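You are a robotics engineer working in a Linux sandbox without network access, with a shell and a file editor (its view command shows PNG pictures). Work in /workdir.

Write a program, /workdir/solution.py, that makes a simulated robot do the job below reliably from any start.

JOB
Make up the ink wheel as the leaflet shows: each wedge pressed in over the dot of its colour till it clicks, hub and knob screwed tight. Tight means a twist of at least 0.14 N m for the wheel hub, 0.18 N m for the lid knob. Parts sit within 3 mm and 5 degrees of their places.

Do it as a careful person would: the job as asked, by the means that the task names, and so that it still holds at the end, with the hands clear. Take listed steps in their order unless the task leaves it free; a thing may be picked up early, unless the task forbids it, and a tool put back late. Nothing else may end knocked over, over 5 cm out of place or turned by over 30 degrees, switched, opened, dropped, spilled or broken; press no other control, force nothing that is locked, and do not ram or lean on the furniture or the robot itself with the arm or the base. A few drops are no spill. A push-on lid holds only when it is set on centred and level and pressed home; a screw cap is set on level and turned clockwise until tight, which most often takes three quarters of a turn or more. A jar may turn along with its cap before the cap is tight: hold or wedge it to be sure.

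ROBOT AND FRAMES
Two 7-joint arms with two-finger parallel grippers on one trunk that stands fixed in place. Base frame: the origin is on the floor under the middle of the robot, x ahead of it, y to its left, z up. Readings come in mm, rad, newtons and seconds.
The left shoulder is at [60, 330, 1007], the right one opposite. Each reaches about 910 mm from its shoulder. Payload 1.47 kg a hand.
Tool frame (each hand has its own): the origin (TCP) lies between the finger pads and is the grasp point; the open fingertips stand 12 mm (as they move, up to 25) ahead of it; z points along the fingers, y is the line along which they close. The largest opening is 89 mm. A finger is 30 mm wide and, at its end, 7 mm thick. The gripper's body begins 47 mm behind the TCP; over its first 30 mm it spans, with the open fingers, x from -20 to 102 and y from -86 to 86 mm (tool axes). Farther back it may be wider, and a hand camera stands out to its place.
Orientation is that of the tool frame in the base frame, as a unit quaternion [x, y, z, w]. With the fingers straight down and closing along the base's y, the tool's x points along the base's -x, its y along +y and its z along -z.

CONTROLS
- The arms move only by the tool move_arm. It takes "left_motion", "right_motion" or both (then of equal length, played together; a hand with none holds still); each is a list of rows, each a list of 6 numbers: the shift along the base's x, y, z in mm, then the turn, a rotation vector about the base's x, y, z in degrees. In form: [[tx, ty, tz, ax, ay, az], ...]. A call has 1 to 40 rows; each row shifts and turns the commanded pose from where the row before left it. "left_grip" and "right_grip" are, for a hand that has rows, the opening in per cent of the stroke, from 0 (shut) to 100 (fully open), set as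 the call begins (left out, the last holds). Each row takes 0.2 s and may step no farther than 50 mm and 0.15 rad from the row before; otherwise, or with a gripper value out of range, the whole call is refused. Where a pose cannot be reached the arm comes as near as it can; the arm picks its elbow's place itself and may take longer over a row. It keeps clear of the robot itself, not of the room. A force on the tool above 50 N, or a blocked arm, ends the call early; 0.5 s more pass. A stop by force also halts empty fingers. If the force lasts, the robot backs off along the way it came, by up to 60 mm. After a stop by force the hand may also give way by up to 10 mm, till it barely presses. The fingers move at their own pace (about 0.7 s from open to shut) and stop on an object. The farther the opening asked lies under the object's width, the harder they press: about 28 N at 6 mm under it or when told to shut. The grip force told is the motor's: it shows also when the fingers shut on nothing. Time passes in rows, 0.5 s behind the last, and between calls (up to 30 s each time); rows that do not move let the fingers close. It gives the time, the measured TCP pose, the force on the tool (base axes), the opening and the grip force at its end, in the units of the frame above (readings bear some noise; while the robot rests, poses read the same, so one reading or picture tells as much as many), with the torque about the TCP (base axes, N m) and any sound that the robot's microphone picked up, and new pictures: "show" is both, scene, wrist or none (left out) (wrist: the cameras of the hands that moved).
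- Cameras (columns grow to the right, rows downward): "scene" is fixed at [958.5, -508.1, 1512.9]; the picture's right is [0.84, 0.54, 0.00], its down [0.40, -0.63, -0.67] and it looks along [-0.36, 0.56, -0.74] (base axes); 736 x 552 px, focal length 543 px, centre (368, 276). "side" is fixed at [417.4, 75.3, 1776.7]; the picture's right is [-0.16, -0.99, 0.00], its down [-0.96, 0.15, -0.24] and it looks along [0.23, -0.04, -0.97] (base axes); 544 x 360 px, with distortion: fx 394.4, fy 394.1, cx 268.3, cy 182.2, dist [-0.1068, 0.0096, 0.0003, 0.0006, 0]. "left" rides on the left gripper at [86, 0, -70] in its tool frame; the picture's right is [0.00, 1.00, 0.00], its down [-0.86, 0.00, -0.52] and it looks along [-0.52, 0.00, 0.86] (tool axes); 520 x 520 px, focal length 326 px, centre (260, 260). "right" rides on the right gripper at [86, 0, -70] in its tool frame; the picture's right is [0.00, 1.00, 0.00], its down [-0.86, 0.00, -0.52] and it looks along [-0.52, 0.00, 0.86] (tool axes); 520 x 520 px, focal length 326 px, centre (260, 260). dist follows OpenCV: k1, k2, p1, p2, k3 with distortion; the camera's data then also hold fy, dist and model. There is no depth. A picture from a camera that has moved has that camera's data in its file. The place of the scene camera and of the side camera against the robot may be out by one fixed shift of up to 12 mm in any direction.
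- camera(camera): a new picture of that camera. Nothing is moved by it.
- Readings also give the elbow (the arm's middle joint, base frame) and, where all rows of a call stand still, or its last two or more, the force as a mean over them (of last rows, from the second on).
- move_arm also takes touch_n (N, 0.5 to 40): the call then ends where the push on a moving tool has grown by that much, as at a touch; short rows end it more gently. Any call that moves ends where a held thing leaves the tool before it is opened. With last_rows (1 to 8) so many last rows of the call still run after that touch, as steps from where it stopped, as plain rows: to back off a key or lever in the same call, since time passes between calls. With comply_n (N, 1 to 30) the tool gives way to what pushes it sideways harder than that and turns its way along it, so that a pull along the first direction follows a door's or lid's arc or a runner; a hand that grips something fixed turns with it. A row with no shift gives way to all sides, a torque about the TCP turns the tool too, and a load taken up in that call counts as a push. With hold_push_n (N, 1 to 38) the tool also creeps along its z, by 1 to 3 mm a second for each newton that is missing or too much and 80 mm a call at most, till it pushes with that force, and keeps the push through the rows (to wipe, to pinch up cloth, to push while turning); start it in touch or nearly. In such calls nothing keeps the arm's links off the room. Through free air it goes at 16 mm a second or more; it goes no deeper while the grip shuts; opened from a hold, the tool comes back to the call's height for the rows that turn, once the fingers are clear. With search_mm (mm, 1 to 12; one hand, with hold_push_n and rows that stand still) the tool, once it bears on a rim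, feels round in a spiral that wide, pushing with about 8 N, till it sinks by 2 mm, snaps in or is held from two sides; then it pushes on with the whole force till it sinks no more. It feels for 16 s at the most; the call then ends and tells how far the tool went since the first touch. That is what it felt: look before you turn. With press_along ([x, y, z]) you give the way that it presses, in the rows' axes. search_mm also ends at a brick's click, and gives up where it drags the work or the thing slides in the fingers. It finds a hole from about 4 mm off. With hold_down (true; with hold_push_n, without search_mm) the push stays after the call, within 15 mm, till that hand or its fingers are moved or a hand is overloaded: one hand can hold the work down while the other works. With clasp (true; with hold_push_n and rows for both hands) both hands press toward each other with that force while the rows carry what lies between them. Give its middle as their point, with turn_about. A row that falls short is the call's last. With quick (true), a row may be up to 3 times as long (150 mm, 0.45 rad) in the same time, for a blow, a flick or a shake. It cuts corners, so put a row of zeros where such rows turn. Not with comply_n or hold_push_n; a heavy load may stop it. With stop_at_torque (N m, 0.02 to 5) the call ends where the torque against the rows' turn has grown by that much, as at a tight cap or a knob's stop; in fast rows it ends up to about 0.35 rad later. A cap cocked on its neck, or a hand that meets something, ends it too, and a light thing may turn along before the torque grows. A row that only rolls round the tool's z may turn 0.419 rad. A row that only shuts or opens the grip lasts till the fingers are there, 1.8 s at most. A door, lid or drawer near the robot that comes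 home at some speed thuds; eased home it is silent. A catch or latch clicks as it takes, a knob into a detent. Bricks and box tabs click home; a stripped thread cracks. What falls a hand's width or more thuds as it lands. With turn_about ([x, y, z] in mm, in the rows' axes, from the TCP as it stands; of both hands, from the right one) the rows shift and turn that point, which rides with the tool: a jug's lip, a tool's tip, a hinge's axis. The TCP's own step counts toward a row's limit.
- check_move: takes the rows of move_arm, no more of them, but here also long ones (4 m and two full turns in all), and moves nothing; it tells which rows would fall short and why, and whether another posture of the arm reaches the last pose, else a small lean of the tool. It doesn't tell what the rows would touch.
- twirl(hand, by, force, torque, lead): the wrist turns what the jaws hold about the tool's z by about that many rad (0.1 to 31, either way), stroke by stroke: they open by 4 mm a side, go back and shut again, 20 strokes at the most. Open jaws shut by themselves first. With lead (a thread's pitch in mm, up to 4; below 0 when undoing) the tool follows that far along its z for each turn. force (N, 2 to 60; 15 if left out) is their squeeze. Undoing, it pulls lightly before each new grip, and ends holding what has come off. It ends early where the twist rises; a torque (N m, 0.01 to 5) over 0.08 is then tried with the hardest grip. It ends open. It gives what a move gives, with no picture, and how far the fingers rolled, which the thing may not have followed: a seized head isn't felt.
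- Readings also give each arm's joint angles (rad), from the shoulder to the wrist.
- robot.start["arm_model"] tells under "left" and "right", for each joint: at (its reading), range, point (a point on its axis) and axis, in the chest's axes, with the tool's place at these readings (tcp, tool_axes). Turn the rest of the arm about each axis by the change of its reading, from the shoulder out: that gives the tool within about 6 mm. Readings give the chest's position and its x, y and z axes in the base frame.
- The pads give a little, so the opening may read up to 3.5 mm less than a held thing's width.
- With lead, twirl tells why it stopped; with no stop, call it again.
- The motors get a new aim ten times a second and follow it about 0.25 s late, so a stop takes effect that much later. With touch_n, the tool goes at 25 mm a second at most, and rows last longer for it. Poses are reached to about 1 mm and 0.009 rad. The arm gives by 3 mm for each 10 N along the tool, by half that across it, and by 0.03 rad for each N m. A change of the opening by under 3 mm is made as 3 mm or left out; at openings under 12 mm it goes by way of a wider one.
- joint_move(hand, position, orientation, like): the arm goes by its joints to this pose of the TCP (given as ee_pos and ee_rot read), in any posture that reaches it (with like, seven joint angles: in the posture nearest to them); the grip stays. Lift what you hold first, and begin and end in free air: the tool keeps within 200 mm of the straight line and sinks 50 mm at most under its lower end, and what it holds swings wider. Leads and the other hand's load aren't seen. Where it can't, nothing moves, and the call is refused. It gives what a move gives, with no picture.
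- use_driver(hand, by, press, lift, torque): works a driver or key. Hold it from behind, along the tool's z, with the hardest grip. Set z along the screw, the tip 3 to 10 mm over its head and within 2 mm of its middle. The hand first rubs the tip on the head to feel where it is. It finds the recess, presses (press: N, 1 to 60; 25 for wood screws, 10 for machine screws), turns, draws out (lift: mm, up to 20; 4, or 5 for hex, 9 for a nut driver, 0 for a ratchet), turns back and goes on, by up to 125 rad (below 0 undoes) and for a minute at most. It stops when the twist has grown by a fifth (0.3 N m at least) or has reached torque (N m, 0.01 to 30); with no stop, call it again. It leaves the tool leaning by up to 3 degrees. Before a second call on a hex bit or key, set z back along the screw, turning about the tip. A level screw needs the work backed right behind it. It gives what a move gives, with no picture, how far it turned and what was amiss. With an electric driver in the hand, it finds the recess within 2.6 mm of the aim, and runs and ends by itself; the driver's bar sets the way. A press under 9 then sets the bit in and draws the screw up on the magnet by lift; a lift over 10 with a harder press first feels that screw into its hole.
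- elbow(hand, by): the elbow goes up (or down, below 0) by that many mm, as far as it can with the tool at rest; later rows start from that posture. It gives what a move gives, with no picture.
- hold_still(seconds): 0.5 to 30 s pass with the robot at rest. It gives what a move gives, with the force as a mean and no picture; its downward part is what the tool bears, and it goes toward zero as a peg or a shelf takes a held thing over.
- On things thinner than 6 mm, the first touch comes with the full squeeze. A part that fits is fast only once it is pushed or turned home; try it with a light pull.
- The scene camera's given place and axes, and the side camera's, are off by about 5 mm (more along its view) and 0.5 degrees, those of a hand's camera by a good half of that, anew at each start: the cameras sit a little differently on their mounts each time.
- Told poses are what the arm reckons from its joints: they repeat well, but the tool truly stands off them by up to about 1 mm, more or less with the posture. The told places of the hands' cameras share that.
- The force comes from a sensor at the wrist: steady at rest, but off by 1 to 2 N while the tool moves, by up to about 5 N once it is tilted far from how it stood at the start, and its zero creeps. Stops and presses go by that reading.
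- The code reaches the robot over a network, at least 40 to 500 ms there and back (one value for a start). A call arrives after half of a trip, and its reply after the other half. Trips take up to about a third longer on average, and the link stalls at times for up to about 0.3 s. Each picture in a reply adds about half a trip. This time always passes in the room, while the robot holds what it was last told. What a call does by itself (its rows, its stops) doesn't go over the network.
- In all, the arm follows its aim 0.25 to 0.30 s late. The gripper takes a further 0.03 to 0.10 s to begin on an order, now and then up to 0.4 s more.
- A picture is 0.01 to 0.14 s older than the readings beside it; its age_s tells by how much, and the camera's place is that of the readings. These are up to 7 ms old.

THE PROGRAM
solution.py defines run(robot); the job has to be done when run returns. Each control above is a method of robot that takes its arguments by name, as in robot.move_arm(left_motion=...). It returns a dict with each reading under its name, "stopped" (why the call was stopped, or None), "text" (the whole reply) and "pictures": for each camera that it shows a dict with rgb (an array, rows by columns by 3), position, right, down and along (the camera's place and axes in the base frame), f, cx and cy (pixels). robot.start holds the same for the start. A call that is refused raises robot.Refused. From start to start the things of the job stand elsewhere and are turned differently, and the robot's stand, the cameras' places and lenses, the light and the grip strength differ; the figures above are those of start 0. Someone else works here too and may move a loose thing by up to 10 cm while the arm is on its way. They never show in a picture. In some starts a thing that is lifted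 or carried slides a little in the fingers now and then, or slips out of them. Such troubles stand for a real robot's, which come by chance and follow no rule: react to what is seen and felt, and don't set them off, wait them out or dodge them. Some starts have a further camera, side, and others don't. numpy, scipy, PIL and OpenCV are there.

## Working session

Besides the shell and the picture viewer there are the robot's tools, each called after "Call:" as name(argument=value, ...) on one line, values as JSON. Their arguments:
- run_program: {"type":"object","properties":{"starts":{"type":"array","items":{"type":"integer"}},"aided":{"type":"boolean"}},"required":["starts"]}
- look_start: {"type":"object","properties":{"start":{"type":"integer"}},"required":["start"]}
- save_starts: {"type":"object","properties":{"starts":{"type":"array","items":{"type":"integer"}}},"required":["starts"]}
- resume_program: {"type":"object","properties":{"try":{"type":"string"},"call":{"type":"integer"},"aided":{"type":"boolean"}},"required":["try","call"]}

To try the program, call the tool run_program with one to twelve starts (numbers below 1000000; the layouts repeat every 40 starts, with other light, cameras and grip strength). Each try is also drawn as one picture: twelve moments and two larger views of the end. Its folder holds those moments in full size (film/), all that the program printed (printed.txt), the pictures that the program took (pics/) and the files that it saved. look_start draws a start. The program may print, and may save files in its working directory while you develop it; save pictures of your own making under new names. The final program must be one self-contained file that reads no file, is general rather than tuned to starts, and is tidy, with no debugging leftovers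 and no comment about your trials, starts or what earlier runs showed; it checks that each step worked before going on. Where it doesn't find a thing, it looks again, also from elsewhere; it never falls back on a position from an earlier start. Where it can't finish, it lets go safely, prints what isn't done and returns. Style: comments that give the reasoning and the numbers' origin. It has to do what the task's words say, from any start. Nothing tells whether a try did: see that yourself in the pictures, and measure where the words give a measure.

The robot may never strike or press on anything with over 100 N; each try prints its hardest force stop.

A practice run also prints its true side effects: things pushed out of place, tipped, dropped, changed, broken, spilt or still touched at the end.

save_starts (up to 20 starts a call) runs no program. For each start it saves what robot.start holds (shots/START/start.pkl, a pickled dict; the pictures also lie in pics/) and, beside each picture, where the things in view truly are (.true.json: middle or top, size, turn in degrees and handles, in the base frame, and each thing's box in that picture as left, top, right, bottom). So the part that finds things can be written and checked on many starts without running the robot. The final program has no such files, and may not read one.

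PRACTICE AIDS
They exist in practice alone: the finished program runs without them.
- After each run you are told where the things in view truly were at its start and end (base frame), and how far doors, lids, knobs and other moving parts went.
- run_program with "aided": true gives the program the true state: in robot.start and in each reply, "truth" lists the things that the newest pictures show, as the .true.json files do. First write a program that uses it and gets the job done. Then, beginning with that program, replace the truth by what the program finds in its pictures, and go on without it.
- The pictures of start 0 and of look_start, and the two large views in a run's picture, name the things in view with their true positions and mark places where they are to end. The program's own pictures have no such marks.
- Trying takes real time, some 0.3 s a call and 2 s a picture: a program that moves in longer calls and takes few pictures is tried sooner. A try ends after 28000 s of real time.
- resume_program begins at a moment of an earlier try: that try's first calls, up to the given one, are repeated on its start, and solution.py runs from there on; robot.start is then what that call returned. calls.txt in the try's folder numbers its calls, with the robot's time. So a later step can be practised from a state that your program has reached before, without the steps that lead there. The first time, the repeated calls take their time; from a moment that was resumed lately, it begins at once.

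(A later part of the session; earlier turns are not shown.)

```bash
cd /workdir && sed -n 1,420p solution.py
```

```text
"""Make up the ink wheel: nine wedges with the left hand, then hub, lid and knob with the right.

Every part is found by laying a model of its edges on the hand cameras' pictures. The pockets leave
under 1 mm of play, so each camera's mount is first calibrated on the holder, and the last millimetres
are made by touch. Each step is checked; after a setback the step looks again and starts over.

Lengths are in mm, angles in degrees, forces in N, twists in N m. Poses are 4 x 4 matrices.
"""
from collections import namedtuple
from itertools import product

import cv2
import numpy as np
from scipy.optimize import least_squares
from scipy.spatial.transform import Rotation

TABLE = 750.0  # the table's top, by touch
TRAY = 755.0   # the trays' floor; their rims are 5 mm higher
OPEN = 88.9    # the fingers' widest gap
SPARE = 8.0    # reach that is kept in hand, since the arm's model is good to about 6 mm


# Geometry

def heading(angle):
    """The level unit vector(s) at this many degrees from +x."""
    a = np.radians(angle)
    return np.stack([np.cos(a), np.sin(a), 0 * a], -1)


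def bearing(v):
    return float(np.degrees(np.arctan2(v[1], v[0])))


def wrap(angle):
    return (angle + 180) % 360 - 180


def frame(place=(0, 0, 0), yaw=0.0, turn=None):
    """A pose as a 4 x 4 matrix, from a place and either a yaw or a Rotation."""
    pose = np.eye(4)
    pose[:3, :3] = (Rotation.from_euler("z", yaw, degrees=True) if turn is None else turn).as_matrix()
    pose[:3, 3] = place
    return pose


def carry(pose, points):
    return np.asarray(points, float) @ pose[:3, :3].T + pose[:3, 3]


def nudged(pose, step):
    """The pose after a shift (mm) and a turn (degrees) about its own axes."""
    return pose @ frame(step[:3], turn=Rotation.from_rotvec(step[3:], degrees=True))


def apart(a, b):
    """The level distance between two places."""
    return float(np.hypot(a[0] - b[0], a[1] - b[1]))


def above(place, z):
    return np.array([place[0], place[1], z], float)


def tilt_of(pose):
    return float(np.degrees(np.arccos(np.clip(pose[2, 2], -1, 1))))


def tip_length(gap):
    """How far the fingertips stand ahead of the TCP; measured by touching the table."""
    return float(np.interp(gap, [0, 24, 38, 46, 60, OPEN], [24.6, 25.7, 24.7, 23.8, 21.4, 12.6]))


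def hand_points(gap):
    """Points on the outside of the hand, in the tool's frame: fingertips, knuckles, body and camera.

    Body and camera are taken to begin 10 mm sooner than they do, as a margin.
    """
    tip = tip_length(gap)
    levels = [(15, gap / 2, tip), (15, gap / 2 + 7, tip), (15, gap / 2 + 16, tip - 20), (20, gap / 2 + 42, -37)]
    points = [[x * half, y * side, z] for half, side, z in levels for x in (-1, -0.5, 0, 0.5, 1) for y in (-1, 1)]
    return np.array(points + [[102, y, -37] for y in (-25, 25)])


# The parts' shapes. All sizes are measured in close pictures; heights count from a part's own foot.

POCKET_R = 43.0     # a seated wedge's middle, from the holder's axis
POCKET_Z = 4.6      # the pockets' floor
DOT_R = 47.0        # the dots' middles, from the holder's axis
STUD_TOP = 18.6     # the threaded stud that takes the hub
WEDGE_TOP = 20.0
WEDGE_WIDTH = 38.0  # across its two parallel faces


def circle(radius, centre=(0, 0), sides=24):
    return centre + radius * heading(np.arange(sides) * 360 / sides)[:, :2]


def trapezium(inset=0.0):
    """A wedge's outline; x points to its broad end and its flanks slope by 20 degrees."""
    x = WEDGE_WIDTH / 2 - inset
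    narrow, broad = 14.0 - inset / np.cos(np.radians(20)) + np.tan(np.radians(20)) * np.array([-x, x])
    return np.array([[-x, -narrow], [x, -broad], [x, broad], [-x, narrow]])


class Shape:
    """A part as the cameras see it: points along its edges, and convex solids that hide edges."""

    def __init__(self, points=(), tangents=(), solids=()):
        self.points = np.reshape(points, (-1, 3))
        self.tangents = np.reshape(tangents, (-1, 3))
        self.solids = list(solids)

    def __add__(self, other):
        return Shape(np.r_[self.points, other.points], np.r_[self.tangents, other.tangents],
                     self.solids + other.solids)

    def at(self, pose):
        return Shape(carry(pose, self.points), self.tangents @ pose[:3, :3].T,
                     [planes @ np.linalg.inv(pose) for planes in self.solids])

    def hides(self, points, eye):
        """Which of the lines of sight from these points to the eye pass through a solid."""
        hidden = np.zeros(len(points), bool)
        for planes in self.solids:
            height = points @ planes[:, :3].T + planes[:, 3]
            slope = (eye - points) @ planes[:, :3].T
            crossing = -height / np.where(np.abs(slope) < 1e-9, 1e-9, slope)
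            enters = np.where(slope < 0, crossing, 0).max(1).clip(0)
            hidden |= enters < np.where(slope >= 0, crossing, 1).min(1)
        return hidden


def line(a, b, spacing=2.5):
    a, b = np.array(a, float), np.array(b, float)
    length = np.linalg.norm(b - a)
    count = max(1, int(length / spacing))
    share = (np.arange(count)[:, None] + 1) / (count + 1)
    return Shape(a + share * (b - a), np.tile((b - a) / length, (count, 1)))


def polygon(outline, z):
    return sum((line([*a, z], [*b, z]) for a, b in zip(outline, np.roll(outline, -1, 0))), Shape())


def ring(radius, z, centre=(0, 0), count=24):
    angles = np.arange(count) * 360 / count
    return Shape([*centre, z] + radius * heading(angles), heading(angles + 90))


def solid(outline, low, high):
    """An upright prism, 0.15 mm undersize so that it doesn't hide the edges on its near side."""
    outline = np.array(outline, float)
    normals = (np.roll(outline, -1, 0) - outline)[:, ::-1] * [1, -1]
    normals /= np.linalg.norm(normals, axis=1, keepdims=True)
    planes = np.c_[normals, np.zeros(len(outline)), -(normals * outline).sum(1)]
    return Shape(solids=[np.r_[planes, [[0, 0, 1, -high], [0, 0, -1, low]]] + [0, 0, 0, 0.15]])


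def box(x, y, z):
    (a, b), (c, d) = sorted(x), sorted(y)
    return solid([[a, c], [b, c], [b, d], [a, d]], *z)


def drum(radius, low, high, count=36):
    return ring(radius, high, count=count) + solid(circle(radius), low, high)


def pocket(index):
    """Where the wedge of this index sits, in the holder's frame: red is on x, the rest clockwise."""
    return frame(POCKET_R * heading(-40.0 * index) + [0, 0, POCKET_Z], -40.0 * index)


def wedge_shape():
    """The body, and the ink pad on it."""
    body, pad = trapezium(), trapezium(0.9)
    shape = polygon(pad, WEDGE_TOP) + polygon(body, 17) + polygon(body, 0.5)
    shape += solid(body, 0.5, 17) + solid(pad, 16, WEDGE_TOP)
    return sum((line([*corner, 1], [*corner, 17]) for corner in trapezium(0.1)), shape)


def holder_shape(filled=()):
    """The rim, the stud on its plateau, nine pockets with dot and divider, and the wedges of these indices."""
    shape = ring(70, 12.2, count=72) + drum(3, 8, STUD_TOP, 12)
    shape += solid(circle(25, sides=9), 0, 8.3).at(frame(yaw=20))
    for index in range(9):
        sector = (line([62.4, -21, 12.2], [62.4, 21, 12.2], 4) + line([23.5, -7, 8.3], [23.5, 7, 8.3])
                  + ring(9.5, 4.6, (DOT_R, 0), 18) + ring(11, 4.6, (DOT_R, 0), 18)
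                  + box((62.4, 66), (-23, 23), (0, 12.2)))
        divider = box((25, 66), (-1.1, 1.1), (0, 10.3))
        for y in (-1.1, 1.1):
            divider += line([27, y, 10.3], [64, y, 10.3], 4)
        shape += (sector + divider.at(frame(yaw=20))).at(frame(yaw=-40 * index))
    return sum((WEDGE.at(pocket(index)) for index in filled), shape)


def fingers_shape(gap):
    """The fingers and their links in the tool's frame, as far as they stand in the camera's way."""
    shape, tip = Shape(), tip_length(gap)
    for side in (1, -1):
        inner = side * (gap / 2 - 0.5)
        shape += box((-10, 10), (inner, inner + side * 9), (0, tip + 1))
        shape += box((-16, 16), (inner, inner + side * 16), (-50, tip - 6))
        shape += box((-20, 20), (inner, inner + side * 45), (-50, tip - 35))
    return shape


WEDGE = wedge_shape()
# The hub is a disc, a shoulder and a pin; the lid a white boss with a hole, on a clear plate with a skirt.
HUB = (drum(22.5, 0.6, 14.5) + ring(22.5, 0.6, count=36) + ring(3.5, 0.6, count=10) + drum(11.05, 14, 27.6, 24)
       + ring(2, 52.5, count=8) + solid(circle(3), 27, 51))
LID = drum(14.7, 23, 35) + ring(14.7, 23) + ring(3.75, 35, count=16) + ring(72, 20, count=36)
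LID_PLATE = solid(circle(72), 0, 23)  # clear, so it is in the fingers' way but not in the camera's
KNOB = drum(13.6, 0, 14.3) + ring(13.6, 0, count=36) + ring(3, 0, count=10)


# Seeing

class View:
    """One picture of a hand's camera. mount is that camera's error of place and axes."""

    def __init__(self, picture, tool, gap, mount):
        # Blur mixes light, not pixel values, so edges are true only with the gamma undone.
        self.light = (picture["rgb"].astype(np.float32) / 255) ** 2.2
        self.told = np.eye(4)
        self.told[:3] = np.transpose([picture[name] for name in ("right", "down", "along", "position")])
        self.focal, self.centre = picture["f"], np.array([picture["cx"], picture["cy"]]) - 0.5
        self.tool, self.fingers = tool, fingers_shape(gap).at(tool)
        self.remount(mount)

    def remount(self, mount):
        self.pose = nudged(self.told, mount)
        self.eye = self.pose[:3, 3]

    def project(self, points):
        v = (points - self.eye) @ self.pose[:3, :3]
        return self.centre + self.focal * v[..., :2] / np.maximum(v[..., 2:], 1)

    def onto(self, points, z):
        """Where the lines of sight through these points meet the level plane at height z."""
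        return self.eye + (points - self.eye) * (z - self.eye[2]) / (points[..., 2:] - self.eye[2])

    def shows(self, points):
        """Which points are in the picture, clear of the fingers and of the gripper's body."""
        u, v = self.project(points).T
        height, width = self.light.shape[:2]
        inside = (u > 4) & (u < width - 5) & (v > 4) & (v < 0.92 * height)
        return inside & ~self.fingers.hides(points, self.eye)

    def sample(self, pixels):
        """The light at an array of pixels."""
        flat = pixels.reshape(len(pixels), -1, 2).astype(np.float32)
        light = cv2.remap(self.light, flat, None, cv2.INTER_CUBIC, borderMode=cv2.BORDER_REPLICATE)
        return light.clip(0).reshape(*pixels.shape[:-1], 3)

    def colour(self, points):
        """The median light of these points."""
        return np.median(self.sample(self.project(points)), 0)

    def plan(self, low, high, z, grain):
        """The level plane at height z as a map, its grid of places, and which of them are seen."""
        x, y = np.meshgrid(np.arange(low[0], high[0], grain), np.arange(low[1], high[1], grain), indexing="ij")
        grid = np.stack([x, y, np.full_like(x, z)], -1)
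        return self.sample(self.project(grid)), grid, self.shows(grid.reshape(-1, 3)).reshape(x.shape)


def contrast(a, b):
    """How far two lights differ, plainly and as a share of 0..1 that is alike in light and shade.

    A change of brightness alone counts a third, since shadows make such edges too.
    The share is a half where the lights differ by 6 per cent, a few times the pictures' grain.
    """
    step, level = a - b, (a + b) / 2 + 0.004
    size = np.linalg.norm(level, axis=-1)
    shade = (step * level).sum(-1) / size
    plain = np.sqrt(np.maximum((step ** 2).sum(-1) - 0.89 * shade ** 2, 0))
    return plain, plain / (plain + 0.06 * size + 0.001)


class Edges:
    """The edge points of a shape that a view should show, and the contrast met across each."""

    def __init__(self, view, shape, pose, reach, others=Shape()):
        placed = shape.at(pose)
        seen = view.shows(placed.points) & ~(placed + others).hides(placed.points, view.eye)
        self.view, self.points = view, shape.points[seen]
        self.pixels = view.project(placed.points[seen])
        along = view.project(placed.points[seen] + 0.1 * placed.tangents[seen]) - self.pixels
        along /= np.linalg.norm(along, axis=1, keepdims=True) + 1e-9
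        self.normals = along[:, ::-1] * [1, -1]
        self.middle = int(2 * reach)
        across = np.arange(-self.middle - 2, self.middle + 3)[:, None] / 2
        if seen.any():
            cuts = self.pixels[:, None] + across * self.normals[:, None]
            light = sum(view.sample(cuts + s * along[:, None]) for s in (-1.5, 0, 1.5)) / 3
        else:
            light = np.zeros((0, len(across), 3))
        self.plain, self.share = contrast(light[:, 4:], light[:, :-4])

    def shift(self, pose):
        """How many pixels each point moves across its edge if the shape takes this pose."""
        return ((self.view.project(carry(pose, self.points)) - self.pixels) * self.normals).sum(1)

    def peaks(self):
        """Where each point's edge truly runs (px across it), and a weight: 0 where there is none."""
        rows = np.arange(len(self.points))
        best = self.plain.argmax(1)
        inner = best.clip(1, 2 * self.middle - 1)
        a, b, c = (self.plain[rows, inner + k] for k in (-1, 0, 1))
        offset = (inner - self.middle + ((a - c) / (2 * (a - 2 * b + c) - 1e-9)).clip(-1, 1)) / 2
        return offset, np.where(best == inner, self.share[rows, inner], 0)


def moved(pose, axes, amounts):
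    """As nudged, for some of the six axes."""
    return nudged(pose, np.asarray(amounts) @ np.eye(6)[list(axes)])


def rates_of(found, pose, axes):
    """Pixels that each edge point moves per mm or degree, a column for each axis."""
    return np.transpose([np.concatenate([edges.shift(moved(pose, [axis], [0.1])) for edges in found])
                         for axis in axes]) * 10


def search(views, shape, pose, spans, others):
    """The pose, within spans of the one given, that lays the most edges on contrast."""
    rates = rates_of([Edges(view, shape, pose, 1, others) for view in views], pose, spans)
    if len(rates) < 12:
        return pose
    travel = np.abs(rates).max(0) * list(spans.values()) + 1e-6
    share = np.concatenate([Edges(view, shape, pose, np.ceil(travel.sum()) + 1, others).share for view in views])
    # Steps of about a pixel; where that would make over 17 of them, the contrast is smeared to suit.
    counts = np.minimum(np.ceil(travel), 8).astype(int)
    share = cv2.GaussianBlur(share ** 2, (0, 1), max(1, 0.8 * max(travel / counts)))
    ranges = [np.linspace(-span, span, 2 * count + 1) for span, count in zip(spans.values(), counts)]
    candidates = np.stack(np.meshgrid(*ranges), -1).reshape(-1, len(spans))
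    columns = np.rint(share.shape[1] // 2 + 2 * candidates @ rates.T).astype(int)
    return moved(pose, spans, candidates[share[np.arange(len(share)), columns].sum(1).argmax()])


def fit(views, shape, pose, spans, others=Shape()):
    """A shape's pose and how well it agrees with the views (0..1).

    spans tells how far from the pose given to seek: {axis: mm or degrees}, where the axes 0 to 2
    are shifts and 3 to 5 are turns, all in the shape's own frame.
    """
    middle = frame(shape.points.mean(0))
    shape, pose, axes = shape.at(np.linalg.inv(middle)), pose @ middle, list(spans)
    for scale in (1, 0.4):
        for first in range(0, len(axes), 3):
            pose = search(views, shape, pose, {axis: scale * spans[axis] for axis in axes[first:first + 3]}, others)
    for reach in (2, 1.5, 1.5):
        found = [Edges(view, shape, pose, reach, others) for view in views]
        offset, weight = np.concatenate([edges.peaks() for edges in found], 1)
        if np.count_nonzero(weight) < 12:
            return pose @ np.linalg.inv(middle), 0.0
        rates, amounts = rates_of(found, pose, axes), np.zeros(len(axes))
        for _ in range(6):
            # Cauchy weights: an edge that is 0.5 px off counts half.
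            pull = rates.T * weight ** 2 / (1 + ((rates @ amounts - offset) / 0.5) ** 2)
            amounts = np.linalg.solve(pull @ rates + 0.01 * np.eye(len(axes)), pull @ offset)
        pose = moved(pose, axes, amounts)
    return pose @ np.linalg.inv(middle), float(np.mean(weight * (np.abs(rates @ amounts - offset) < 0.8)))


def edge_field(light):
    """A map's edges as vectors of doubled angle: alike for both senses, opposed when crossing."""
    light = cv2.GaussianBlur(light, (0, 0), 0.7)
    level = light + 0.004
    size = np.linalg.norm(level, axis=-1, keepdims=True)
    dx, dy = (step - 0.67 * level * (step * level).sum(-1, keepdims=True) / size ** 2
              for step in np.gradient(light, axis=(0, 1)))
    xx, yy, xy = ((a * b).sum(-1) for a, b in ((dx, dx), (dy, dy), (dx, dy)))
    field = np.stack([xx - yy, 2 * xy], -1) / ((xx + yy)[..., None] + (0.03 * size + 0.0005) ** 2)
    return cv2.GaussianBlur(field.astype(np.float32), (0, 0), 0.9)


def summits(score, count, spacing):
    """The cells of a map's highest values, at least spacing cells apart."""
    score, cells = score.astype(np.float32), []
    for _ in range(count):
        i, j = np.unravel_index(score.argmax(), score.shape)
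        cells.append((i, j))
        cv2.circle(score, (int(j), int(i)), int(spacing), -1.0, -1)
    return cells


def spot(view, shape, around, radius, stances, count=1, matches=None):
    """The likeliest poses of a shape within radius of a place, found by matching its edges.

    stances are the poses to try, told from that place. matches, if given, tells which lights
    are of the shape's colour; the score then grows with their share just inside its edges.
    """
    around = np.asarray(around, float)
    z = around[2] + shape.points[:, 2].mean()
    grain = max(1.0, 1.3 * (view.eye[2] - z) / view.focal)
    half = int((np.linalg.norm(shape.points, axis=1).max() + 15) / grain)
    reach = (int(radius / grain) + half) * grain
    light, grid, seen = view.plan(around - reach, around + reach + grain / 2, z, grain)
    field = edge_field(light) * seen[..., None]
    colour = None if matches is None else (matches(light) & seen).astype(np.float32)
    scores = []
    for stance in stances:
        placed = shape.at(frame(around) @ stance)
        free = ~placed.hides(placed.points, view.eye)
        start, end = (view.onto(points[free], z) for points in (placed.points, placed.points + placed.tangents))
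        cells = np.rint((start - around)[:, :2] / grain + half).astype(int).clip(0, 2 * half)
        doubled = 2 * np.arctan2(*(end - start).T[1::-1])
        template = np.zeros((2 * half + 1, 2 * half + 1, 2), np.float32)
        np.add.at(template, tuple(cells.T), -np.c_[np.cos(doubled), np.sin(doubled)])
        scores.append(cv2.matchTemplate(field, template, cv2.TM_CCORR) / len(cells))
        if matches is not None:
            inside = np.zeros(template.shape[:2], np.float32)
            np.add.at(inside, tuple(np.rint(0.85 * cells + 0.15 * cells.mean(0)).astype(int).T), 1 / len(cells))
            scores[-1] *= cv2.matchTemplate(colour, inside, cv2.TM_CCORR) ** 2
    which = np.argmax(scores, 0)
    return [frame(above(grid[i + half, j + half], around[2])) @ stances[which[i, j]]
            for i, j in summits(np.max(scores, 0), count, 20 / grain)]
```

```bash
cd /workdir && ls runs | tail -5; for d in runs/*; do ls $d | tr '\n' ' '; echo; done | tail -12
```

```text
040_start391
040_start395
040_start398
041_start368
041_start370
calls.txt film film.png pics printed.txt solution.py 
calls.txt film film.png pics printed.txt solution.py 
calls.txt film film.png pics printed.txt solution.py 
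calls.txt film film.png pics printed.txt solution.py 
calls.txt film film.png pics printed.txt solution.py 
calls.txt film film.png pics printed.txt solution.py 
calls.txt film film.png pics printed.txt solution.py 
calls.txt film film.png pics printed.txt solution.py 
calls.txt film film.png pics printed.txt solution.py 
calls.txt film film.png pics printed.txt solution.py 
calls.txt film film.png log.pkl notes.txt pics printed.txt solution.py 
calls.txt film film.png log.pkl notes.txt pics printed.txt solution.py 
```

Call:
run_program(starts=[401,404,408,410,413,417,422,426,429,431,435,438])

```text
start 401: the program ran to its end; ended at 1352 s after 549 calls; force stops 0; side effects: none; picture: runs/042_start401/film.png
truly, at the start (base frame, mm): round pad holder middle [615.0, -38.0, 759.0], turned -96.0 degrees; ink wedge middle [551.0, 262.0, 765.0], turned -100.0 degrees; ink wedge middle [638.0, 221.0, 765.0], turned -55.0 degrees; ink wedge middle [541.0, 137.0, 765.0], turned -10.0 degrees; ink wedge middle [648.0, 342.0, 765.0], turned 20.0 degrees; ink wedge middle [626.0, 104.0, 765.0], turned 65.0 degrees; ink wedge middle [541.0, 203.0, 765.0], turned -70.0 degrees; ink wedge middle [630.0, 282.0, 765.0], turned -40.0 degrees; ink wedge middle [555.0, 329.0, 765.0], turned 5.0 degrees; ink wedge middle [619.0, 160.0, 765.0], turned 50.0 degrees; wheel lid middle [613.0, -343.0, 773.0], turned -89.0 degrees; wheel hub middle [656.0, -218.0, 781.0], turned -59.0 degrees; lid knob middle [582.0, -166.0, 764.0], turned 79.0 degrees; lid tray middle [612.0, -308.0, 755.0], turned -89.0 degrees; ink wedge tray middle [590.0, 230.0, 755.0], turned -95.0 degrees
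truly, at the end (base frame, mm): round pad holder middle [613.0, -32.0, 759.0], turned -137.0 degrees; ink wedge middle [642.0, -63.0, 765.0], turned -137.0 degrees; ink wedge middle [614.0, -82.0, 765.0], turned -138.0 degrees; ink wedge middle [588.0, -69.0, 765.0], turned -138.0 degrees; ink wedge middle [565.0, -39.0, 765.0], turned -138.0 degrees; ink wedge middle [569.0, -14.0, 765.0], turned -138.0 degrees; ink wedge middle [600.0, 14.0, 765.0], turned -138.0 degrees; ink wedge middle [625.0, 16.0, 765.0], turned -138.0 degrees; ink wedge middle [653.0, -10.0, 765.0], turned -137.0 degrees; ink wedge middle [663.0, -37.0, 765.0], turned -137.0 degrees; wheel lid middle [613.0, -31.0, 783.0], turned -31.0 degrees; wheel hub middle [613.0, -32.0, 786.0], turned -23.0 degrees; lid knob middle [613.0, -32.0, 810.0], turned 98.0 degrees; lid tray middle [612.0, -308.0, 755.0], turned -89.0 degrees; ink wedge tray middle [590.0, 230.0, 755.0], turned -95.0 degrees
The ink wheel is made up.

start 404: the program ran to its end; ended at 1539 s after 746 calls; force stops 0; side effects: none; picture: runs/042_start404/film.png
truly, at the start (base frame, mm): round pad holder middle [737.0, -137.0, 759.0], turned 75.0 degrees; ink wedge middle [620.0, 187.0, 765.0], turned -97.0 degrees; ink wedge middle [710.0, 150.0, 765.0], turned -52.0 degrees; ink wedge middle [617.0, 62.0, 765.0], turned -7.0 degrees; ink wedge middle [744.0, 289.0, 765.0], turned 133.0 degrees; ink wedge middle [703.0, 33.0, 765.0], turned 68.0 degrees; ink wedge middle [613.0, 128.0, 765.0], turned -67.0 degrees; ink wedge middle [699.0, 211.0, 765.0], turned -37.0 degrees; ink wedge middle [599.0, 254.0, 765.0], turned -95.0 degrees; ink wedge middle [694.0, 88.0, 765.0], turned 53.0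 degrees; wheel lid middle [646.0, -451.0, 773.0], turned -111.0 degrees; wheel hub middle [671.0, -309.0, 781.0], turned -152.0 degrees; lid knob middle [586.0, -273.0, 764.0], turned 132.0 degrees; lid tray middle [656.0, -412.0, 755.0], turned -85.0 degrees
truly, at the end (base frame, mm): round pad holder middle [661.0, -83.0, 759.0], turned -84.0 degrees; ink wedge middle [704.0, -78.0, 765.0], turned -84.0 degrees; ink wedge middle [701.0, -111.0, 765.0], turned -84.0 degrees; ink wedge middle [676.0, -125.0, 765.0], turned -84.0 degrees; ink wedge middle [638.0, -126.0, 765.0], turned -84.0 degrees; ink wedge middle [620.0, -108.0, 765.0], turned -84.0 degrees; ink wedge middle [616.0, -66.0, 765.0], turned -84.0 degrees; ink wedge middle [629.0, -45.0, 765.0], turned -84.0 degrees; ink wedge middle [667.0, -38.0, 765.0], turned -84.0 degrees; ink wedge middle [695.0, -46.0, 765.0], turned -84.0 degrees; wheel lid middle [661.0, -83.0, 783.0], turned -63.0 degrees; wheel hub middle [661.0, -83.0, 786.0], turned -131.0 degrees; lid knob middle [661.0, -83.0, 810.0], turned -164.0 degrees; lid tray middle [658.0, -414.0, 755.0], turned -86.0 degrees; ink wedge tray middle [661.0, 157.0, 755.0], turned -92.0 degrees
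lid knob: the fingers landed on something
The ink wheel is made up.

start 408: the program ran to its end; ended at 1353 s after 622 calls; force stops 0; side effects: none; picture: runs/042_start408/film.png
truly, at the start (base frame, mm): round pad holder middle [674.0, -56.0, 759.0], turned 0.0 degrees; ink wedge middle [562.0, 272.0, 765.0], turned -85.0 degrees; ink wedge middle [657.0, 255.0, 765.0], turned -40.0 degrees; ink wedge middle [584.0, 115.0, 765.0], turned -74.0 degrees; ink wedge middle [635.0, 374.0, 765.0], turned 35.0 degrees; ink wedge middle [675.0, 139.0, 765.0], turned 80.0 degrees; ink wedge middle [567.0, 213.0, 765.0], turned -55.0 degrees; ink wedge middle [634.0, 312.0, 765.0], turned -25.0 degrees; ink wedge middle [528.0, 331.0, 765.0], turned -173.0 degrees; ink wedge middle [654.0, 191.0, 765.0], turned 65.0 degrees; wheel lid middle [596.0, -394.0, 773.0], turned -91.0 degrees; wheel hub middle [641.0, -250.0, 781.0], turned -91.0 degrees; lid knob middle [565.0, -222.0, 764.0], turned 177.0 degrees; lid tray middle [597.0, -359.0, 755.0], turned -91.0 degrees; ink wedge tray middle [608.0, 252.0, 755.0], turned -80.0 degrees
truly, at the end (base frame, mm): round pad holder middle [669.0, -47.0, 759.0], turned -48.0 degrees; ink wedge middle [701.0, -18.0, 765.0], turned -48.0 degrees; ink wedge middle [719.0, -46.0, 765.0], turned -48.0 degrees; ink wedge middle [707.0, -72.0, 765.0], turned -48.0 degrees; ink wedge middle [676.0, -95.0, 765.0], turned -48.0 degrees; ink wedge middle [652.0, -91.0, 765.0], turned -48.0 degrees; ink wedge middle [623.0, -60.0, 765.0], turned -48.0 degrees; ink wedge middle [622.0, -35.0, 765.0], turned -48.0 degrees; ink wedge middle [648.0, -7.0, 765.0], turned -48.0 degrees; ink wedge middle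 [675.0, 3.0, 765.0], turned -48.0 degrees; wheel lid middle [670.0, -47.0, 783.0], turned -5.0 degrees; wheel hub middle [669.0, -47.0, 786.0], turned -39.0 degrees; lid knob middle [669.0, -47.0, 810.0], turned -134.0 degrees; lid tray middle [597.0, -359.0, 755.0], turned -91.0 degrees; ink wedge tray middle [608.0, 252.0, 755.0], turned -80.0 degrees; rocker blotter middle [780.0, -465.0, 778.0], turned -84.0 degrees
green wedge: the fingers landed on something
brown wedge: it slipped out of the fingers
The ink wheel is made up.

start 410: the program ran to its end; ended at 1257 s after 617 calls; force stops 0; side effects: none; picture: runs/042_start410/film.png
truly, at the start (base frame, mm): round pad holder middle [669.0, 3.0, 759.0], turned -174.0 degrees; ink wedge middle [552.0, 329.0, 765.0], turned -93.0 degrees; ink wedge middle [644.0, 300.0, 765.0], turned -48.0 degrees; ink wedge middle [553.0, 168.0, 765.0], turned 180.0 degrees; ink wedge middle [638.0, 421.0, 765.0], turned 27.0 degrees; ink wedge middle [646.0, 183.0, 765.0], turned 72.0 degrees; ink wedge middle [549.0, 270.0, 765.0], turned -63.0 degrees; ink wedge middle [628.0, 360.0, 765.0], turned -33.0 degrees; ink wedge middle [511.0, 437.0, 765.0], turned 111.0 degrees; ink wedge middle [633.0, 237.0, 765.0], turned 57.0 degrees; wheel lid middle [586.0, -343.0, 773.0], turned 138.0 degrees; wheel hub middle [631.0, -166.0, 781.0], turned -83.0 degrees; lid knob middle [501.0, -155.0, 764.0], turned 66.0 degrees; ink wedge tray middle [595.0, 303.0, 755.0], turned -88.0 degrees; lid tray middle [603.0, -280.0, 755.0], turned -83.0 degrees
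truly, at the end (base frame, mm): round pad holder middle [677.0, 5.0, 759.0], turned -82.0 degrees; ink wedge middle [719.0, 10.0, 765.0], turned -82.0 degrees; ink wedge middle [718.0, -23.0, 765.0], turned -82.0 degrees; ink wedge middle [693.0, -37.0, 765.0], turned -83.0 degrees; ink wedge middle [655.0, -39.0, 765.0], turned -82.0 degrees; ink wedge middle [637.0, -22.0, 765.0], turned -83.0 degrees; ink wedge middle [632.0, 20.0, 765.0], turned -82.0 degrees; ink wedge middle [644.0, 42.0, 765.0], turned -83.0 degrees; ink wedge middle [682.0, 49.0, 765.0], turned -82.0 degrees; ink wedge middle [709.0, 42.0, 765.0], turned -82.0 degrees; wheel lid middle [677.0, 6.0, 783.0], turned 179.0 degrees; wheel hub middle [677.0, 5.0, 786.0], turned -75.0 degrees; lid knob middle [677.0, 5.0, 810.0], turned 68.0 degrees; ink wedge tray middle [595.0, 303.0, 755.0], turned -88.0 degrees; lid tray middle [604.0, -280.0, 755.0], turned -83.0 degrees; rocker blotter middle [780.0, -415.0, 778.0], turned -84.0 degrees
The ink wheel is made up.

start 413: the program ran to its end; ended at 1438 s after 590 calls; force stops 0; side effects: none; picture: runs/042_start413/film.png
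truly, at the start (base frame, mm): round pad holder middle [738.0, 74.0, 759.0], turned 11.0 degrees; ink wedge middle [658.0, 375.0, 765.0], turned -87.0 degrees; ink wedge middle [753.0, 355.0, 765.0], turned -42.0 degrees; ink wedge middle [686.0, 216.0, 765.0], turned -95.0 degrees; ink wedge middle [734.0, 475.0, 765.0], turned 33.0 degrees; ink wedge middle [767.0, 238.0, 765.0], turned 78.0 degrees; ink wedge middle [662.0, 316.0, 765.0], turned -57.0 degrees; ink wedge middle [731.0, 413.0, 765.0], turned -27.0 degrees; ink wedge middle [662.0, 480.0, 765.0], turned -108.0 degrees; ink wedge middle [748.0, 291.0, 765.0], turned 63.0 degrees; wheel lid middle [684.0, -271.0, 773.0], turned -66.0 degrees; wheel hub middle [718.0, -67.0, 781.0], turned -20.0 degrees; lid knob middle [626.0, -120.0, 764.0], turned 149.0 degrees; lid tray middle [705.0, -194.0, 755.0], turned -89.0 degrees
truly, at the end (base frame, mm): round pad holder middle [645.0, 63.0, 759.0], turned -45.0 degrees; ink wedge middle [676.0, 93.0, 765.0], turned -45.0 degrees; ink wedge middle [695.0, 66.0, 765.0], turned -45.0 degrees; ink wedge middle [684.0, 40.0, 765.0], turned -45.0 degrees; ink wedge middle [654.0, 15.0, 765.0], turned -45.0 degrees; ink wedge middle [630.0, 18.0, 765.0], turned -45.0 degrees; ink wedge middle [600.0, 48.0, 765.0], turned -46.0 degrees; ink wedge middle [597.0, 73.0, 765.0], turned -45.0 degrees; ink wedge middle [622.0, 102.0, 765.0], turned -45.0 degrees; ink wedge middle [649.0, 113.0, 765.0], turned -45.0 degrees; wheel lid middle [646.0, 63.0, 783.0], turned -23.0 degrees; wheel hub middle [645.0, 63.0, 786.0], turned -5.0 degrees; lid knob middle [645.0, 63.0, 810.0], turned 162.0 degrees; ink wedge tray middle [704.0, 353.0, 755.0], turned -82.0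 degrees; lid tray middle [706.0, -194.0, 755.0], turned -89.0 degrees
The ink wheel is made up.

start 417: the program ran to its end; ended at 1360 s after 650 calls; force stops 0; side effects: none; picture: runs/042_start417/film.png
truly, at the start (base frame, mm): round pad holder middle [735.0, -17.0, 759.0], turned 24.0 degrees; ink wedge middle [677.0, 362.0, 765.0], turned -98.0 degrees; ink wedge middle [765.0, 323.0, 765.0], turned -54.0 degrees; ink wedge middle [662.0, 217.0, 765.0], turned -106.0 degrees; ink wedge middle [772.0, 444.0, 765.0], turned 21.0 degrees; ink wedge middle [756.0, 206.0, 765.0], turned 66.0 degrees; ink wedge middle [637.0, 281.0, 765.0], turned 177.0 degrees; ink wedge middle [756.0, 384.0, 765.0], turned -39.0 degrees; ink wedge middle [669.0, 445.0, 765.0], turned -105.0 degrees; ink wedge middle [748.0, 262.0, 765.0], turned 51.0 degrees; wheel lid middle [683.0, -365.0, 773.0], turned 18.0 degrees; wheel hub middle [746.0, -194.0, 781.0], turned -93.0 degrees; lid knob middle [686.0, -204.0, 764.0], turned 157.0 degrees; lid tray middle [698.0, -301.0, 755.0], turned -93.0 degrees; ink wedge tray middle [717.0, 332.0, 755.0], turned -94.0 degrees
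truly, at the end (base frame, mm): round pad holder middle [687.0, -28.0, 759.0], turned -63.0 degrees; ink wedge middle [726.0, -9.0, 765.0], turned -63.0 degrees; ink wedge middle [736.0, -41.0, 765.0], turned -63.0 degrees; ink wedge middle [716.0, -62.0, 765.0], turned -63.0 degrees; ink wedge middle [681.0, -77.0, 765.0], turned -64.0 degrees; ink wedge middle [659.0, -66.0, 765.0], turned -63.0 degrees; ink wedge middle [640.0, -29.0, 765.0], turned -63.0 degrees; ink wedge middle [645.0, -4.0, 765.0], turned -63.0 degrees; ink wedge middle [678.0, 15.0, 765.0], turned -63.0 degrees; ink wedge middle [706.0, 18.0, 765.0], turned -63.0 degrees; wheel lid middle [688.0, -29.0, 783.0], turned 80.0 degrees; wheel hub middle [687.0, -28.0, 786.0], turned -63.0 degrees; lid knob middle [687.0, -28.0, 810.0], turned -170.0 degrees; lid tray middle [698.0, -301.0, 755.0], turned -93.0 degrees; ink wedge tray middle [717.0, 332.0, 755.0], turned -94.0 degrees
The ink wheel is made up.

start 422: the program ran to its end; ended at 2067 s after 849 calls; force stops 0; side effects: none; picture: runs/042_start422/film.png
truly, at the start (base frame, mm): round pad holder middle [554.0, -130.0, 759.0], turned -99.0 degrees; ink wedge middle [482.0, 169.0, 765.0], turned -95.0 degrees; ink wedge middle [573.0, 136.0, 765.0], turned -50.0 degrees; ink wedge middle [478.0, 30.0, 765.0], turned 24.0 degrees; ink wedge middle [602.0, 273.0, 765.0], turned 65.0 degrees; ink wedge middle [571.0, 18.0, 765.0], turned 70.0 degrees; ink wedge middle [477.0, 109.0, 765.0], turned -65.0 degrees; ink wedge middle [559.0, 196.0, 765.0], turned -35.0 degrees; ink wedge middle [449.0, 260.0, 765.0], turned -174.0 degrees; ink wedge middle [560.0, 73.0, 765.0], turned 55.0 degrees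; wheel lid middle [549.0, -459.0, 773.0], turned -95.0 degrees; wheel hub middle [630.0, -337.0, 781.0], turned -12.0 degrees; lid knob middle [486.0, -342.0, 764.0], turned 160.0 degrees; lid tray middle [552.0, -424.0, 755.0], turned -95.0 degrees; ink wedge tray middle [524.0, 141.0, 755.0], turned -90.0 degrees; ink wheel leaflet middle [880.0, -145.0, 943.0], turned -90.0 degrees
truly, at the end (base frame, mm): round pad holder middle [564.0, -133.0, 759.0], turned -92.0 degrees; ink wedge middle [607.0, -135.0, 765.0], turned -92.0 degrees; ink wedge middle [600.0, -167.0, 765.0], turned -92.0 degrees; ink wedge middle [573.0, -177.0, 765.0], turned -92.0 degrees; ink wedge middle [535.0, -173.0, 765.0], turned -92.0 degrees; ink wedge middle [520.0, -152.0, 765.0], turned -92.0 degrees; ink wedge middle [522.0, -110.0, 765.0], turned -92.0 degrees; ink wedge middle [538.0, -91.0, 765.0], turned -92.0 degrees; ink wedge middle [577.0, -90.0, 765.0], turned -92.0 degrees; ink wedge middle [603.0, -102.0, 765.0], turned -92.0 degrees; wheel lid middle [564.0, -134.0, 783.0], turned -40.0 degrees; wheel hub middle [564.0, -133.0, 786.0], turned 11.0 degrees; lid knob middle [564.0, -133.0, 810.0], turned 64.0 degrees; lid tray middle [552.0, -424.0, 755.0], turned -95.0 degrees; ink wedge tray middle [524.0, 141.0, 755.0], turned -90.0 degrees; rocker blotter middle [730.0, -565.0, 778.0], turned -84.0 degrees
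yellow wedge: it slipped out of the fingers
orange wedge: it did not click
red wedge: it slipped out of the fingers
green wedge: it slipped out of the fingers
lid knob: it has slid in the fingers
The ink wheel is made up.

start 426: the program ran to its end; ended at 1285 s after 636 calls; force stops 0; side effects: none; picture: runs/042_start426/film.png
truly, at the start (base frame, mm): round pad holder middle [619.0, 3.0, 759.0], turned -13.0 degrees; ink wedge middle [489.0, 307.0, 765.0], turned -156.0 degrees; ink wedge middle [604.0, 290.0, 765.0], turned -38.0 degrees; ink wedge middle [441.0, 108.0, 760.0], turned 132.0 degrees; ink wedge middle [578.0, 408.0, 765.0], turned 37.0 degrees; ink wedge middle [626.0, 175.0, 765.0], turned 82.0 degrees; ink wedge middle [516.0, 245.0, 765.0], turned -53.0 degrees; ink wedge middle [579.0, 346.0, 765.0], turned -23.0 degrees; ink wedge middle [449.0, 368.0, 765.0], turned 135.0 degrees; ink wedge middle [604.0, 226.0, 765.0], turned 67.0 degrees; wheel lid middle [582.0, -388.0, 773.0], turned 171.0 degrees; wheel hub middle [549.0, -176.0, 781.0], turned -80.0 degrees; lid knob middle [515.0, -249.0, 764.0], turned 101.0 degrees; ink wedge tray middle [555.0, 285.0, 755.0], turned -78.0 degrees; lid tray middle [555.0, -303.0, 755.0], turned -84.0 degrees; invoice middle [805.0, -225.0, 750.0], its own corners [[696.0, -157.0, 750.0], [704.0, -305.0, 750.0], [914.0, -294.0, 750.0], [906.0, -146.0, 750.0]], 100% lying open
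truly, at the end (base frame, mm): round pad holder middle [618.0, 8.0, 759.0], turned -53.0 degrees; ink wedge middle [652.0, 33.0, 765.0], turned -53.0 degrees; ink wedge middle [668.0, 4.0, 765.0], turned -53.0 degrees; ink wedge middle [653.0, -21.0, 765.0], turned -53.0 degrees; ink wedge middle [620.0, -41.0, 765.0], turned -53.0 degrees; ink wedge middle [596.0, -35.0, 765.0], turned -53.0 degrees; ink wedge middle [571.0, -1.0, 765.0], turned -53.0 degrees; ink wedge middle [572.0, 24.0, 765.0], turned -54.0 degrees; ink wedge middle [600.0, 49.0, 765.0], turned -53.0 degrees; ink wedge middle [628.0, 56.0, 765.0], turned -54.0 degrees; wheel lid middle [617.0, 7.0, 783.0], turned -126.0 degrees; wheel hub middle [618.0, 8.0, 786.0], turned -46.0 degrees; lid knob middle [618.0, 8.0, 810.0], turned 131.0 degrees; lid tray middle [555.0, -303.0, 755.0], turned -84.0 degrees; ink wedge tray middle [555.0, 285.0, 755.0], turned -78.0 degrees; rocker blotter middle [730.0, -415.0, 778.0], turned -84.0 degrees
truly, parts that move: seal press die slides from 0 (shut) to 4 (open) mm: -0 at the start, -0 to -0 on the way, -0 at the end
pink wedge: it slipped out of the fingers
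The ink wheel is made up.

start 429: the program ran to its end; ended at 1502 s after 681 calls; force stops 0; side effects: none; picture: runs/042_start429/film.png
truly, at the start (base frame, mm): round pad holder middle [699.0, -3.0, 759.0], turned 86.0 degrees; ink wedge middle [644.0, 308.0, 765.0], turned -93.0 degrees; ink wedge middle [737.0, 279.0, 765.0], turned -48.0 degrees; ink wedge middle [618.0, 179.0, 765.0], turned 28.0 degrees; ink wedge middle [706.0, 421.0, 765.0], turned 115.0 degrees; ink wedge middle [739.0, 162.0, 765.0], turned 72.0 degrees; ink wedge middle [617.0, 240.0, 765.0], turned -89.0 degrees; ink wedge middle [721.0, 339.0, 765.0], turned -33.0 degrees; ink wedge middle [618.0, 409.0, 765.0], turned -65.0 degrees; ink wedge middle [726.0, 216.0, 765.0], turned 57.0 degrees; wheel lid middle [707.0, -318.0, 773.0], turned 99.0 degrees; wheel hub middle [738.0, -163.0, 781.0], turned -30.0 degrees; lid knob middle [584.0, -258.0, 759.0], turned 112.0 degrees; lid tray middle [713.0, -293.0, 755.0], turned -87.0 degrees
truly, at the end (base frame, mm): round pad holder middle [681.0, 1.0, 759.0], turned -72.0 degrees; ink wedge middle [722.0, 15.0, 765.0], turned -72.0 degrees; ink wedge middle [727.0, -18.0, 765.0], turned -71.0 degrees; ink wedge middle [705.0, -37.0, 765.0], turned -72.0 degrees; ink wedge middle [668.0, -46.0, 765.0], turned -72.0 degrees; ink wedge middle [647.0, -32.0, 765.0], turned -71.0 degrees; ink wedge middle [634.0, 8.0, 765.0], turned -72.0 degrees; ink wedge middle [642.0, 31.0, 765.0], turned -72.0 degrees; ink wedge middle [678.0, 46.0, 765.0], turned -72.0 degrees; ink wedge middle [706.0, 44.0, 765.0], turned -71.0 degrees; wheel lid middle [681.0, 1.0, 783.0], turned 145.0 degrees; wheel hub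 middle [681.0, 1.0, 786.0], turned -8.0 degrees; lid knob middle [681.0, 1.0, 810.0], turned -135.0 degrees; ink wedge tray middle [688.0, 282.0, 755.0], turned -88.0 degrees; lid tray middle [713.0, -293.0, 755.0], turned -87.0 degrees
yellow wedge: the fingers did not close on it
lid knob: the fingers landed on something
lid knob: the fingers landed on something
The ink wheel is made up.

start 431: the program ran to its end; ended at 1410 s after 663 calls; force stops 0; side effects: none; picture: runs/042_start431/film.png
truly, at the start (base frame, mm): round pad holder middle [683.0, 41.0, 759.0], turned -23.0 degrees; ink wedge middle [632.0, 351.0, 765.0], turned -90.0 degrees; ink wedge middle [725.0, 325.0, 765.0], turned -45.0 degrees; ink wedge middle [622.0, 187.0, 765.0], turned 147.0 degrees; ink wedge middle [714.0, 446.0, 765.0], turned 30.0 degrees; ink wedge middle [732.0, 208.0, 765.0], turned 75.0 degrees; ink wedge middle [612.0, 263.0, 765.0], turned -51.0 degrees; ink wedge middle [707.0, 384.0, 765.0], turned -30.0 degrees; ink wedge middle [624.0, 417.0, 765.0], turned 15.0 degrees; ink wedge middle [717.0, 262.0, 765.0], turned 60.0 degrees; wheel lid middle [650.0, -309.0, 773.0], turned -88.0 degrees; wheel hub middle [723.0, -171.0, 781.0], turned -3.0 degrees; lid knob middle [573.0, -203.0, 764.0], turned -175.0 degrees; ink wedge tray middle [676.0, 326.0, 755.0], turned -85.0 degrees
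truly, at the end (base frame, mm): round pad holder middle [669.0, 27.0, 759.0], turned -72.0 degrees; ink wedge middle [710.0, 41.0, 765.0], turned -72.0 degrees; ink wedge middle [715.0, 8.0, 765.0], turned -72.0 degrees; ink wedge middle [693.0, -11.0, 765.0], turned -72.0 degrees; ink wedge middle [655.0, -20.0, 765.0], turned -72.0 degrees; ink wedge middle [635.0, -6.0, 765.0], turned -71.0 degrees; ink wedge middle [622.0, 34.0, 765.0], turned -72.0 degrees; ink wedge middle [630.0, 57.0, 765.0], turned -72.0 degrees; ink wedge middle [666.0, 72.0, 765.0], turned -72.0 degrees; ink wedge middle [694.0, 70.0, 765.0], turned -72.0 degrees; wheel lid middle [669.0, 28.0, 783.0], turned -40.0 degrees; wheel hub middle [669.0, 27.0, 786.0], turned 19.0 degrees; lid knob middle [669.0, 27.0, 810.0], turned -155.0 degrees; lid tray middle [650.0, -274.0, 755.0], turned -89.0 degrees; ink wedge tray middle [676.0, 326.0, 755.0], turned -85.0 degrees
yellow wedge: it slipped out of the fingers
The ink wheel is made up.

start 435: the program ran to its end; ended at 1665 s after 816 calls; force stops 0; side effects: none; picture: runs/042_start435/film.png
truly, at the start (base frame, mm): round pad holder middle [714.0, 26.0, 759.0], turned -5.0 degrees; ink wedge middle [663.0, 391.0, 765.0], turned 112.0 degrees; ink wedge middle [768.0, 312.0, 765.0], turned -63.0 degrees; ink wedge middle [615.0, 230.0, 765.0], turned 48.0 degrees; ink wedge middle [793.0, 430.0, 765.0], turned 12.0 degrees; ink wedge middle [765.0, 172.0, 765.0], turned -42.0 degrees; ink wedge middle [669.0, 307.0, 765.0], turned -78.0 degrees; ink wedge middle [768.0, 373.0, 765.0], turned -48.0 degrees; ink wedge middle [705.0, 463.0, 765.0], turned 76.0 degrees; ink wedge middle [741.0,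 254.0, 765.0], turned 42.0 degrees; wheel lid middle [718.0, -297.0, 773.0], turned -88.0 degrees; wheel hub middle [726.0, -125.0, 781.0], turned 161.0 degrees; lid knob middle [628.0, -140.0, 764.0], turned -155.0 degrees; ink wedge tray middle [721.0, 327.0, 755.0], turned -103.0 degrees
truly, at the end (base frame, mm): round pad holder middle [683.0, 17.0, 759.0], turned -117.0 degrees; ink wedge middle [722.0, -2.0, 765.0], turned -117.0 degrees; ink wedge middle [702.0, -29.0, 765.0], turned -117.0 degrees; ink wedge middle [673.0, -26.0, 765.0], turned -117.0 degrees; ink wedge middle [640.0, -6.0, 765.0], turned -117.0 degrees; ink wedge middle [636.0, 18.0, 765.0], turned -117.0 degrees; ink wedge middle [655.0, 56.0, 765.0], turned -117.0 degrees; ink wedge middle [677.0, 66.0, 765.0], turned -118.0 degrees; ink wedge middle [713.0, 51.0, 765.0], turned -117.0 degrees; ink wedge middle [732.0, 30.0, 765.0], turned -117.0 degrees; wheel lid middle [683.0, 17.0, 783.0], turned -93.0 degrees; wheel hub middle [683.0, 17.0, 786.0], turned 134.0 degrees; lid knob middle [683.0, 17.0, 810.0], turned 178.0 degrees; ink wedge tray middle [721.0, 327.0, 755.0], turned -103.0 degrees; lid tray middle [718.0, -262.0, 755.0], turned -88.0 degrees
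truly, parts that move: seal press lever turns from 0 (shut) to 31 (open) degrees: -0 at the start, -0 to -0 on the way, -0 at the end
purple wedge: it slipped out of the fingers
lid: it has slid in the fingers
The ink wheel is made up.

start 438: the program ran to its end; ended at 1275 s after 646 calls; force stops 0; side effects: none; picture: runs/042_start438/film.png
truly, at the start (base frame, mm): round pad holder middle [703.0, 28.0, 759.0], turned -97.0 degrees; ink wedge middle [647.0, 359.0, 765.0], turned -93.0 degrees; ink wedge middle [739.0, 328.0, 765.0], turned -48.0 degrees; ink wedge middle [652.0, 234.0, 765.0], turned -3.0 degrees; ink wedge middle [734.0, 449.0, 765.0], turned 27.0 degrees; ink wedge middle [740.0, 211.0, 765.0], turned 72.0 degrees; ink wedge middle [644.0, 299.0, 765.0], turned -63.0 degrees; ink wedge middle [724.0, 388.0, 765.0], turned -33.0 degrees; ink wedge middle [628.0, 435.0, 765.0], turned 111.0 degrees; ink wedge middle [727.0, 265.0, 765.0], turned 57.0 degrees; wheel lid middle [613.0, -340.0, 773.0], turned -167.0 degrees; wheel hub middle [713.0, -175.0, 781.0], turned 163.0 degrees; lid knob middle [571.0, -209.0, 764.0], turned 178.0 degrees; ink wedge tray middle [690.0, 332.0, 755.0], turned -88.0 degrees; lid tray middle [642.0, -292.0, 755.0], turned -94.0 degrees
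truly, at the end (base frame, mm): round pad holder middle [679.0, 11.0, 759.0], turned -118.0 degrees; ink wedge middle [717.0, -9.0, 765.0], turned -118.0 degrees; ink wedge middle [696.0, -36.0, 765.0], turned -119.0 degrees; ink wedge middle [668.0, -32.0, 765.0], turned -118.0 degrees; ink wedge middle [636.0, -12.0, 765.0], turned -118.0 degrees; ink wedge middle [632.0, 13.0, 765.0], turned -118.0 degrees; ink wedge middle [652.0, 50.0, 765.0], turned -119.0 degrees; ink wedge middle [674.0, 60.0, 765.0], turned -118.0 degrees; ink wedge middle [709.0, 44.0, 765.0], turned -118.0 degrees; ink wedge middle [728.0, 22.0, 765.0], turned -119.0 degrees; wheel lid middle [679.0, 11.0, 783.0], turned -159.0 degrees; wheel hub middle [679.0, 11.0, 786.0], turned 138.0 degrees; lid knob middle [679.0, 11.0, 810.0], turned 158.0 degrees; lid tray middle [648.0, -292.0, 755.0], turned -95.0 degrees; ink wedge tray middle [690.0, 332.0, 755.0], turned -88.0 degrees
The ink wheel is made up.
```

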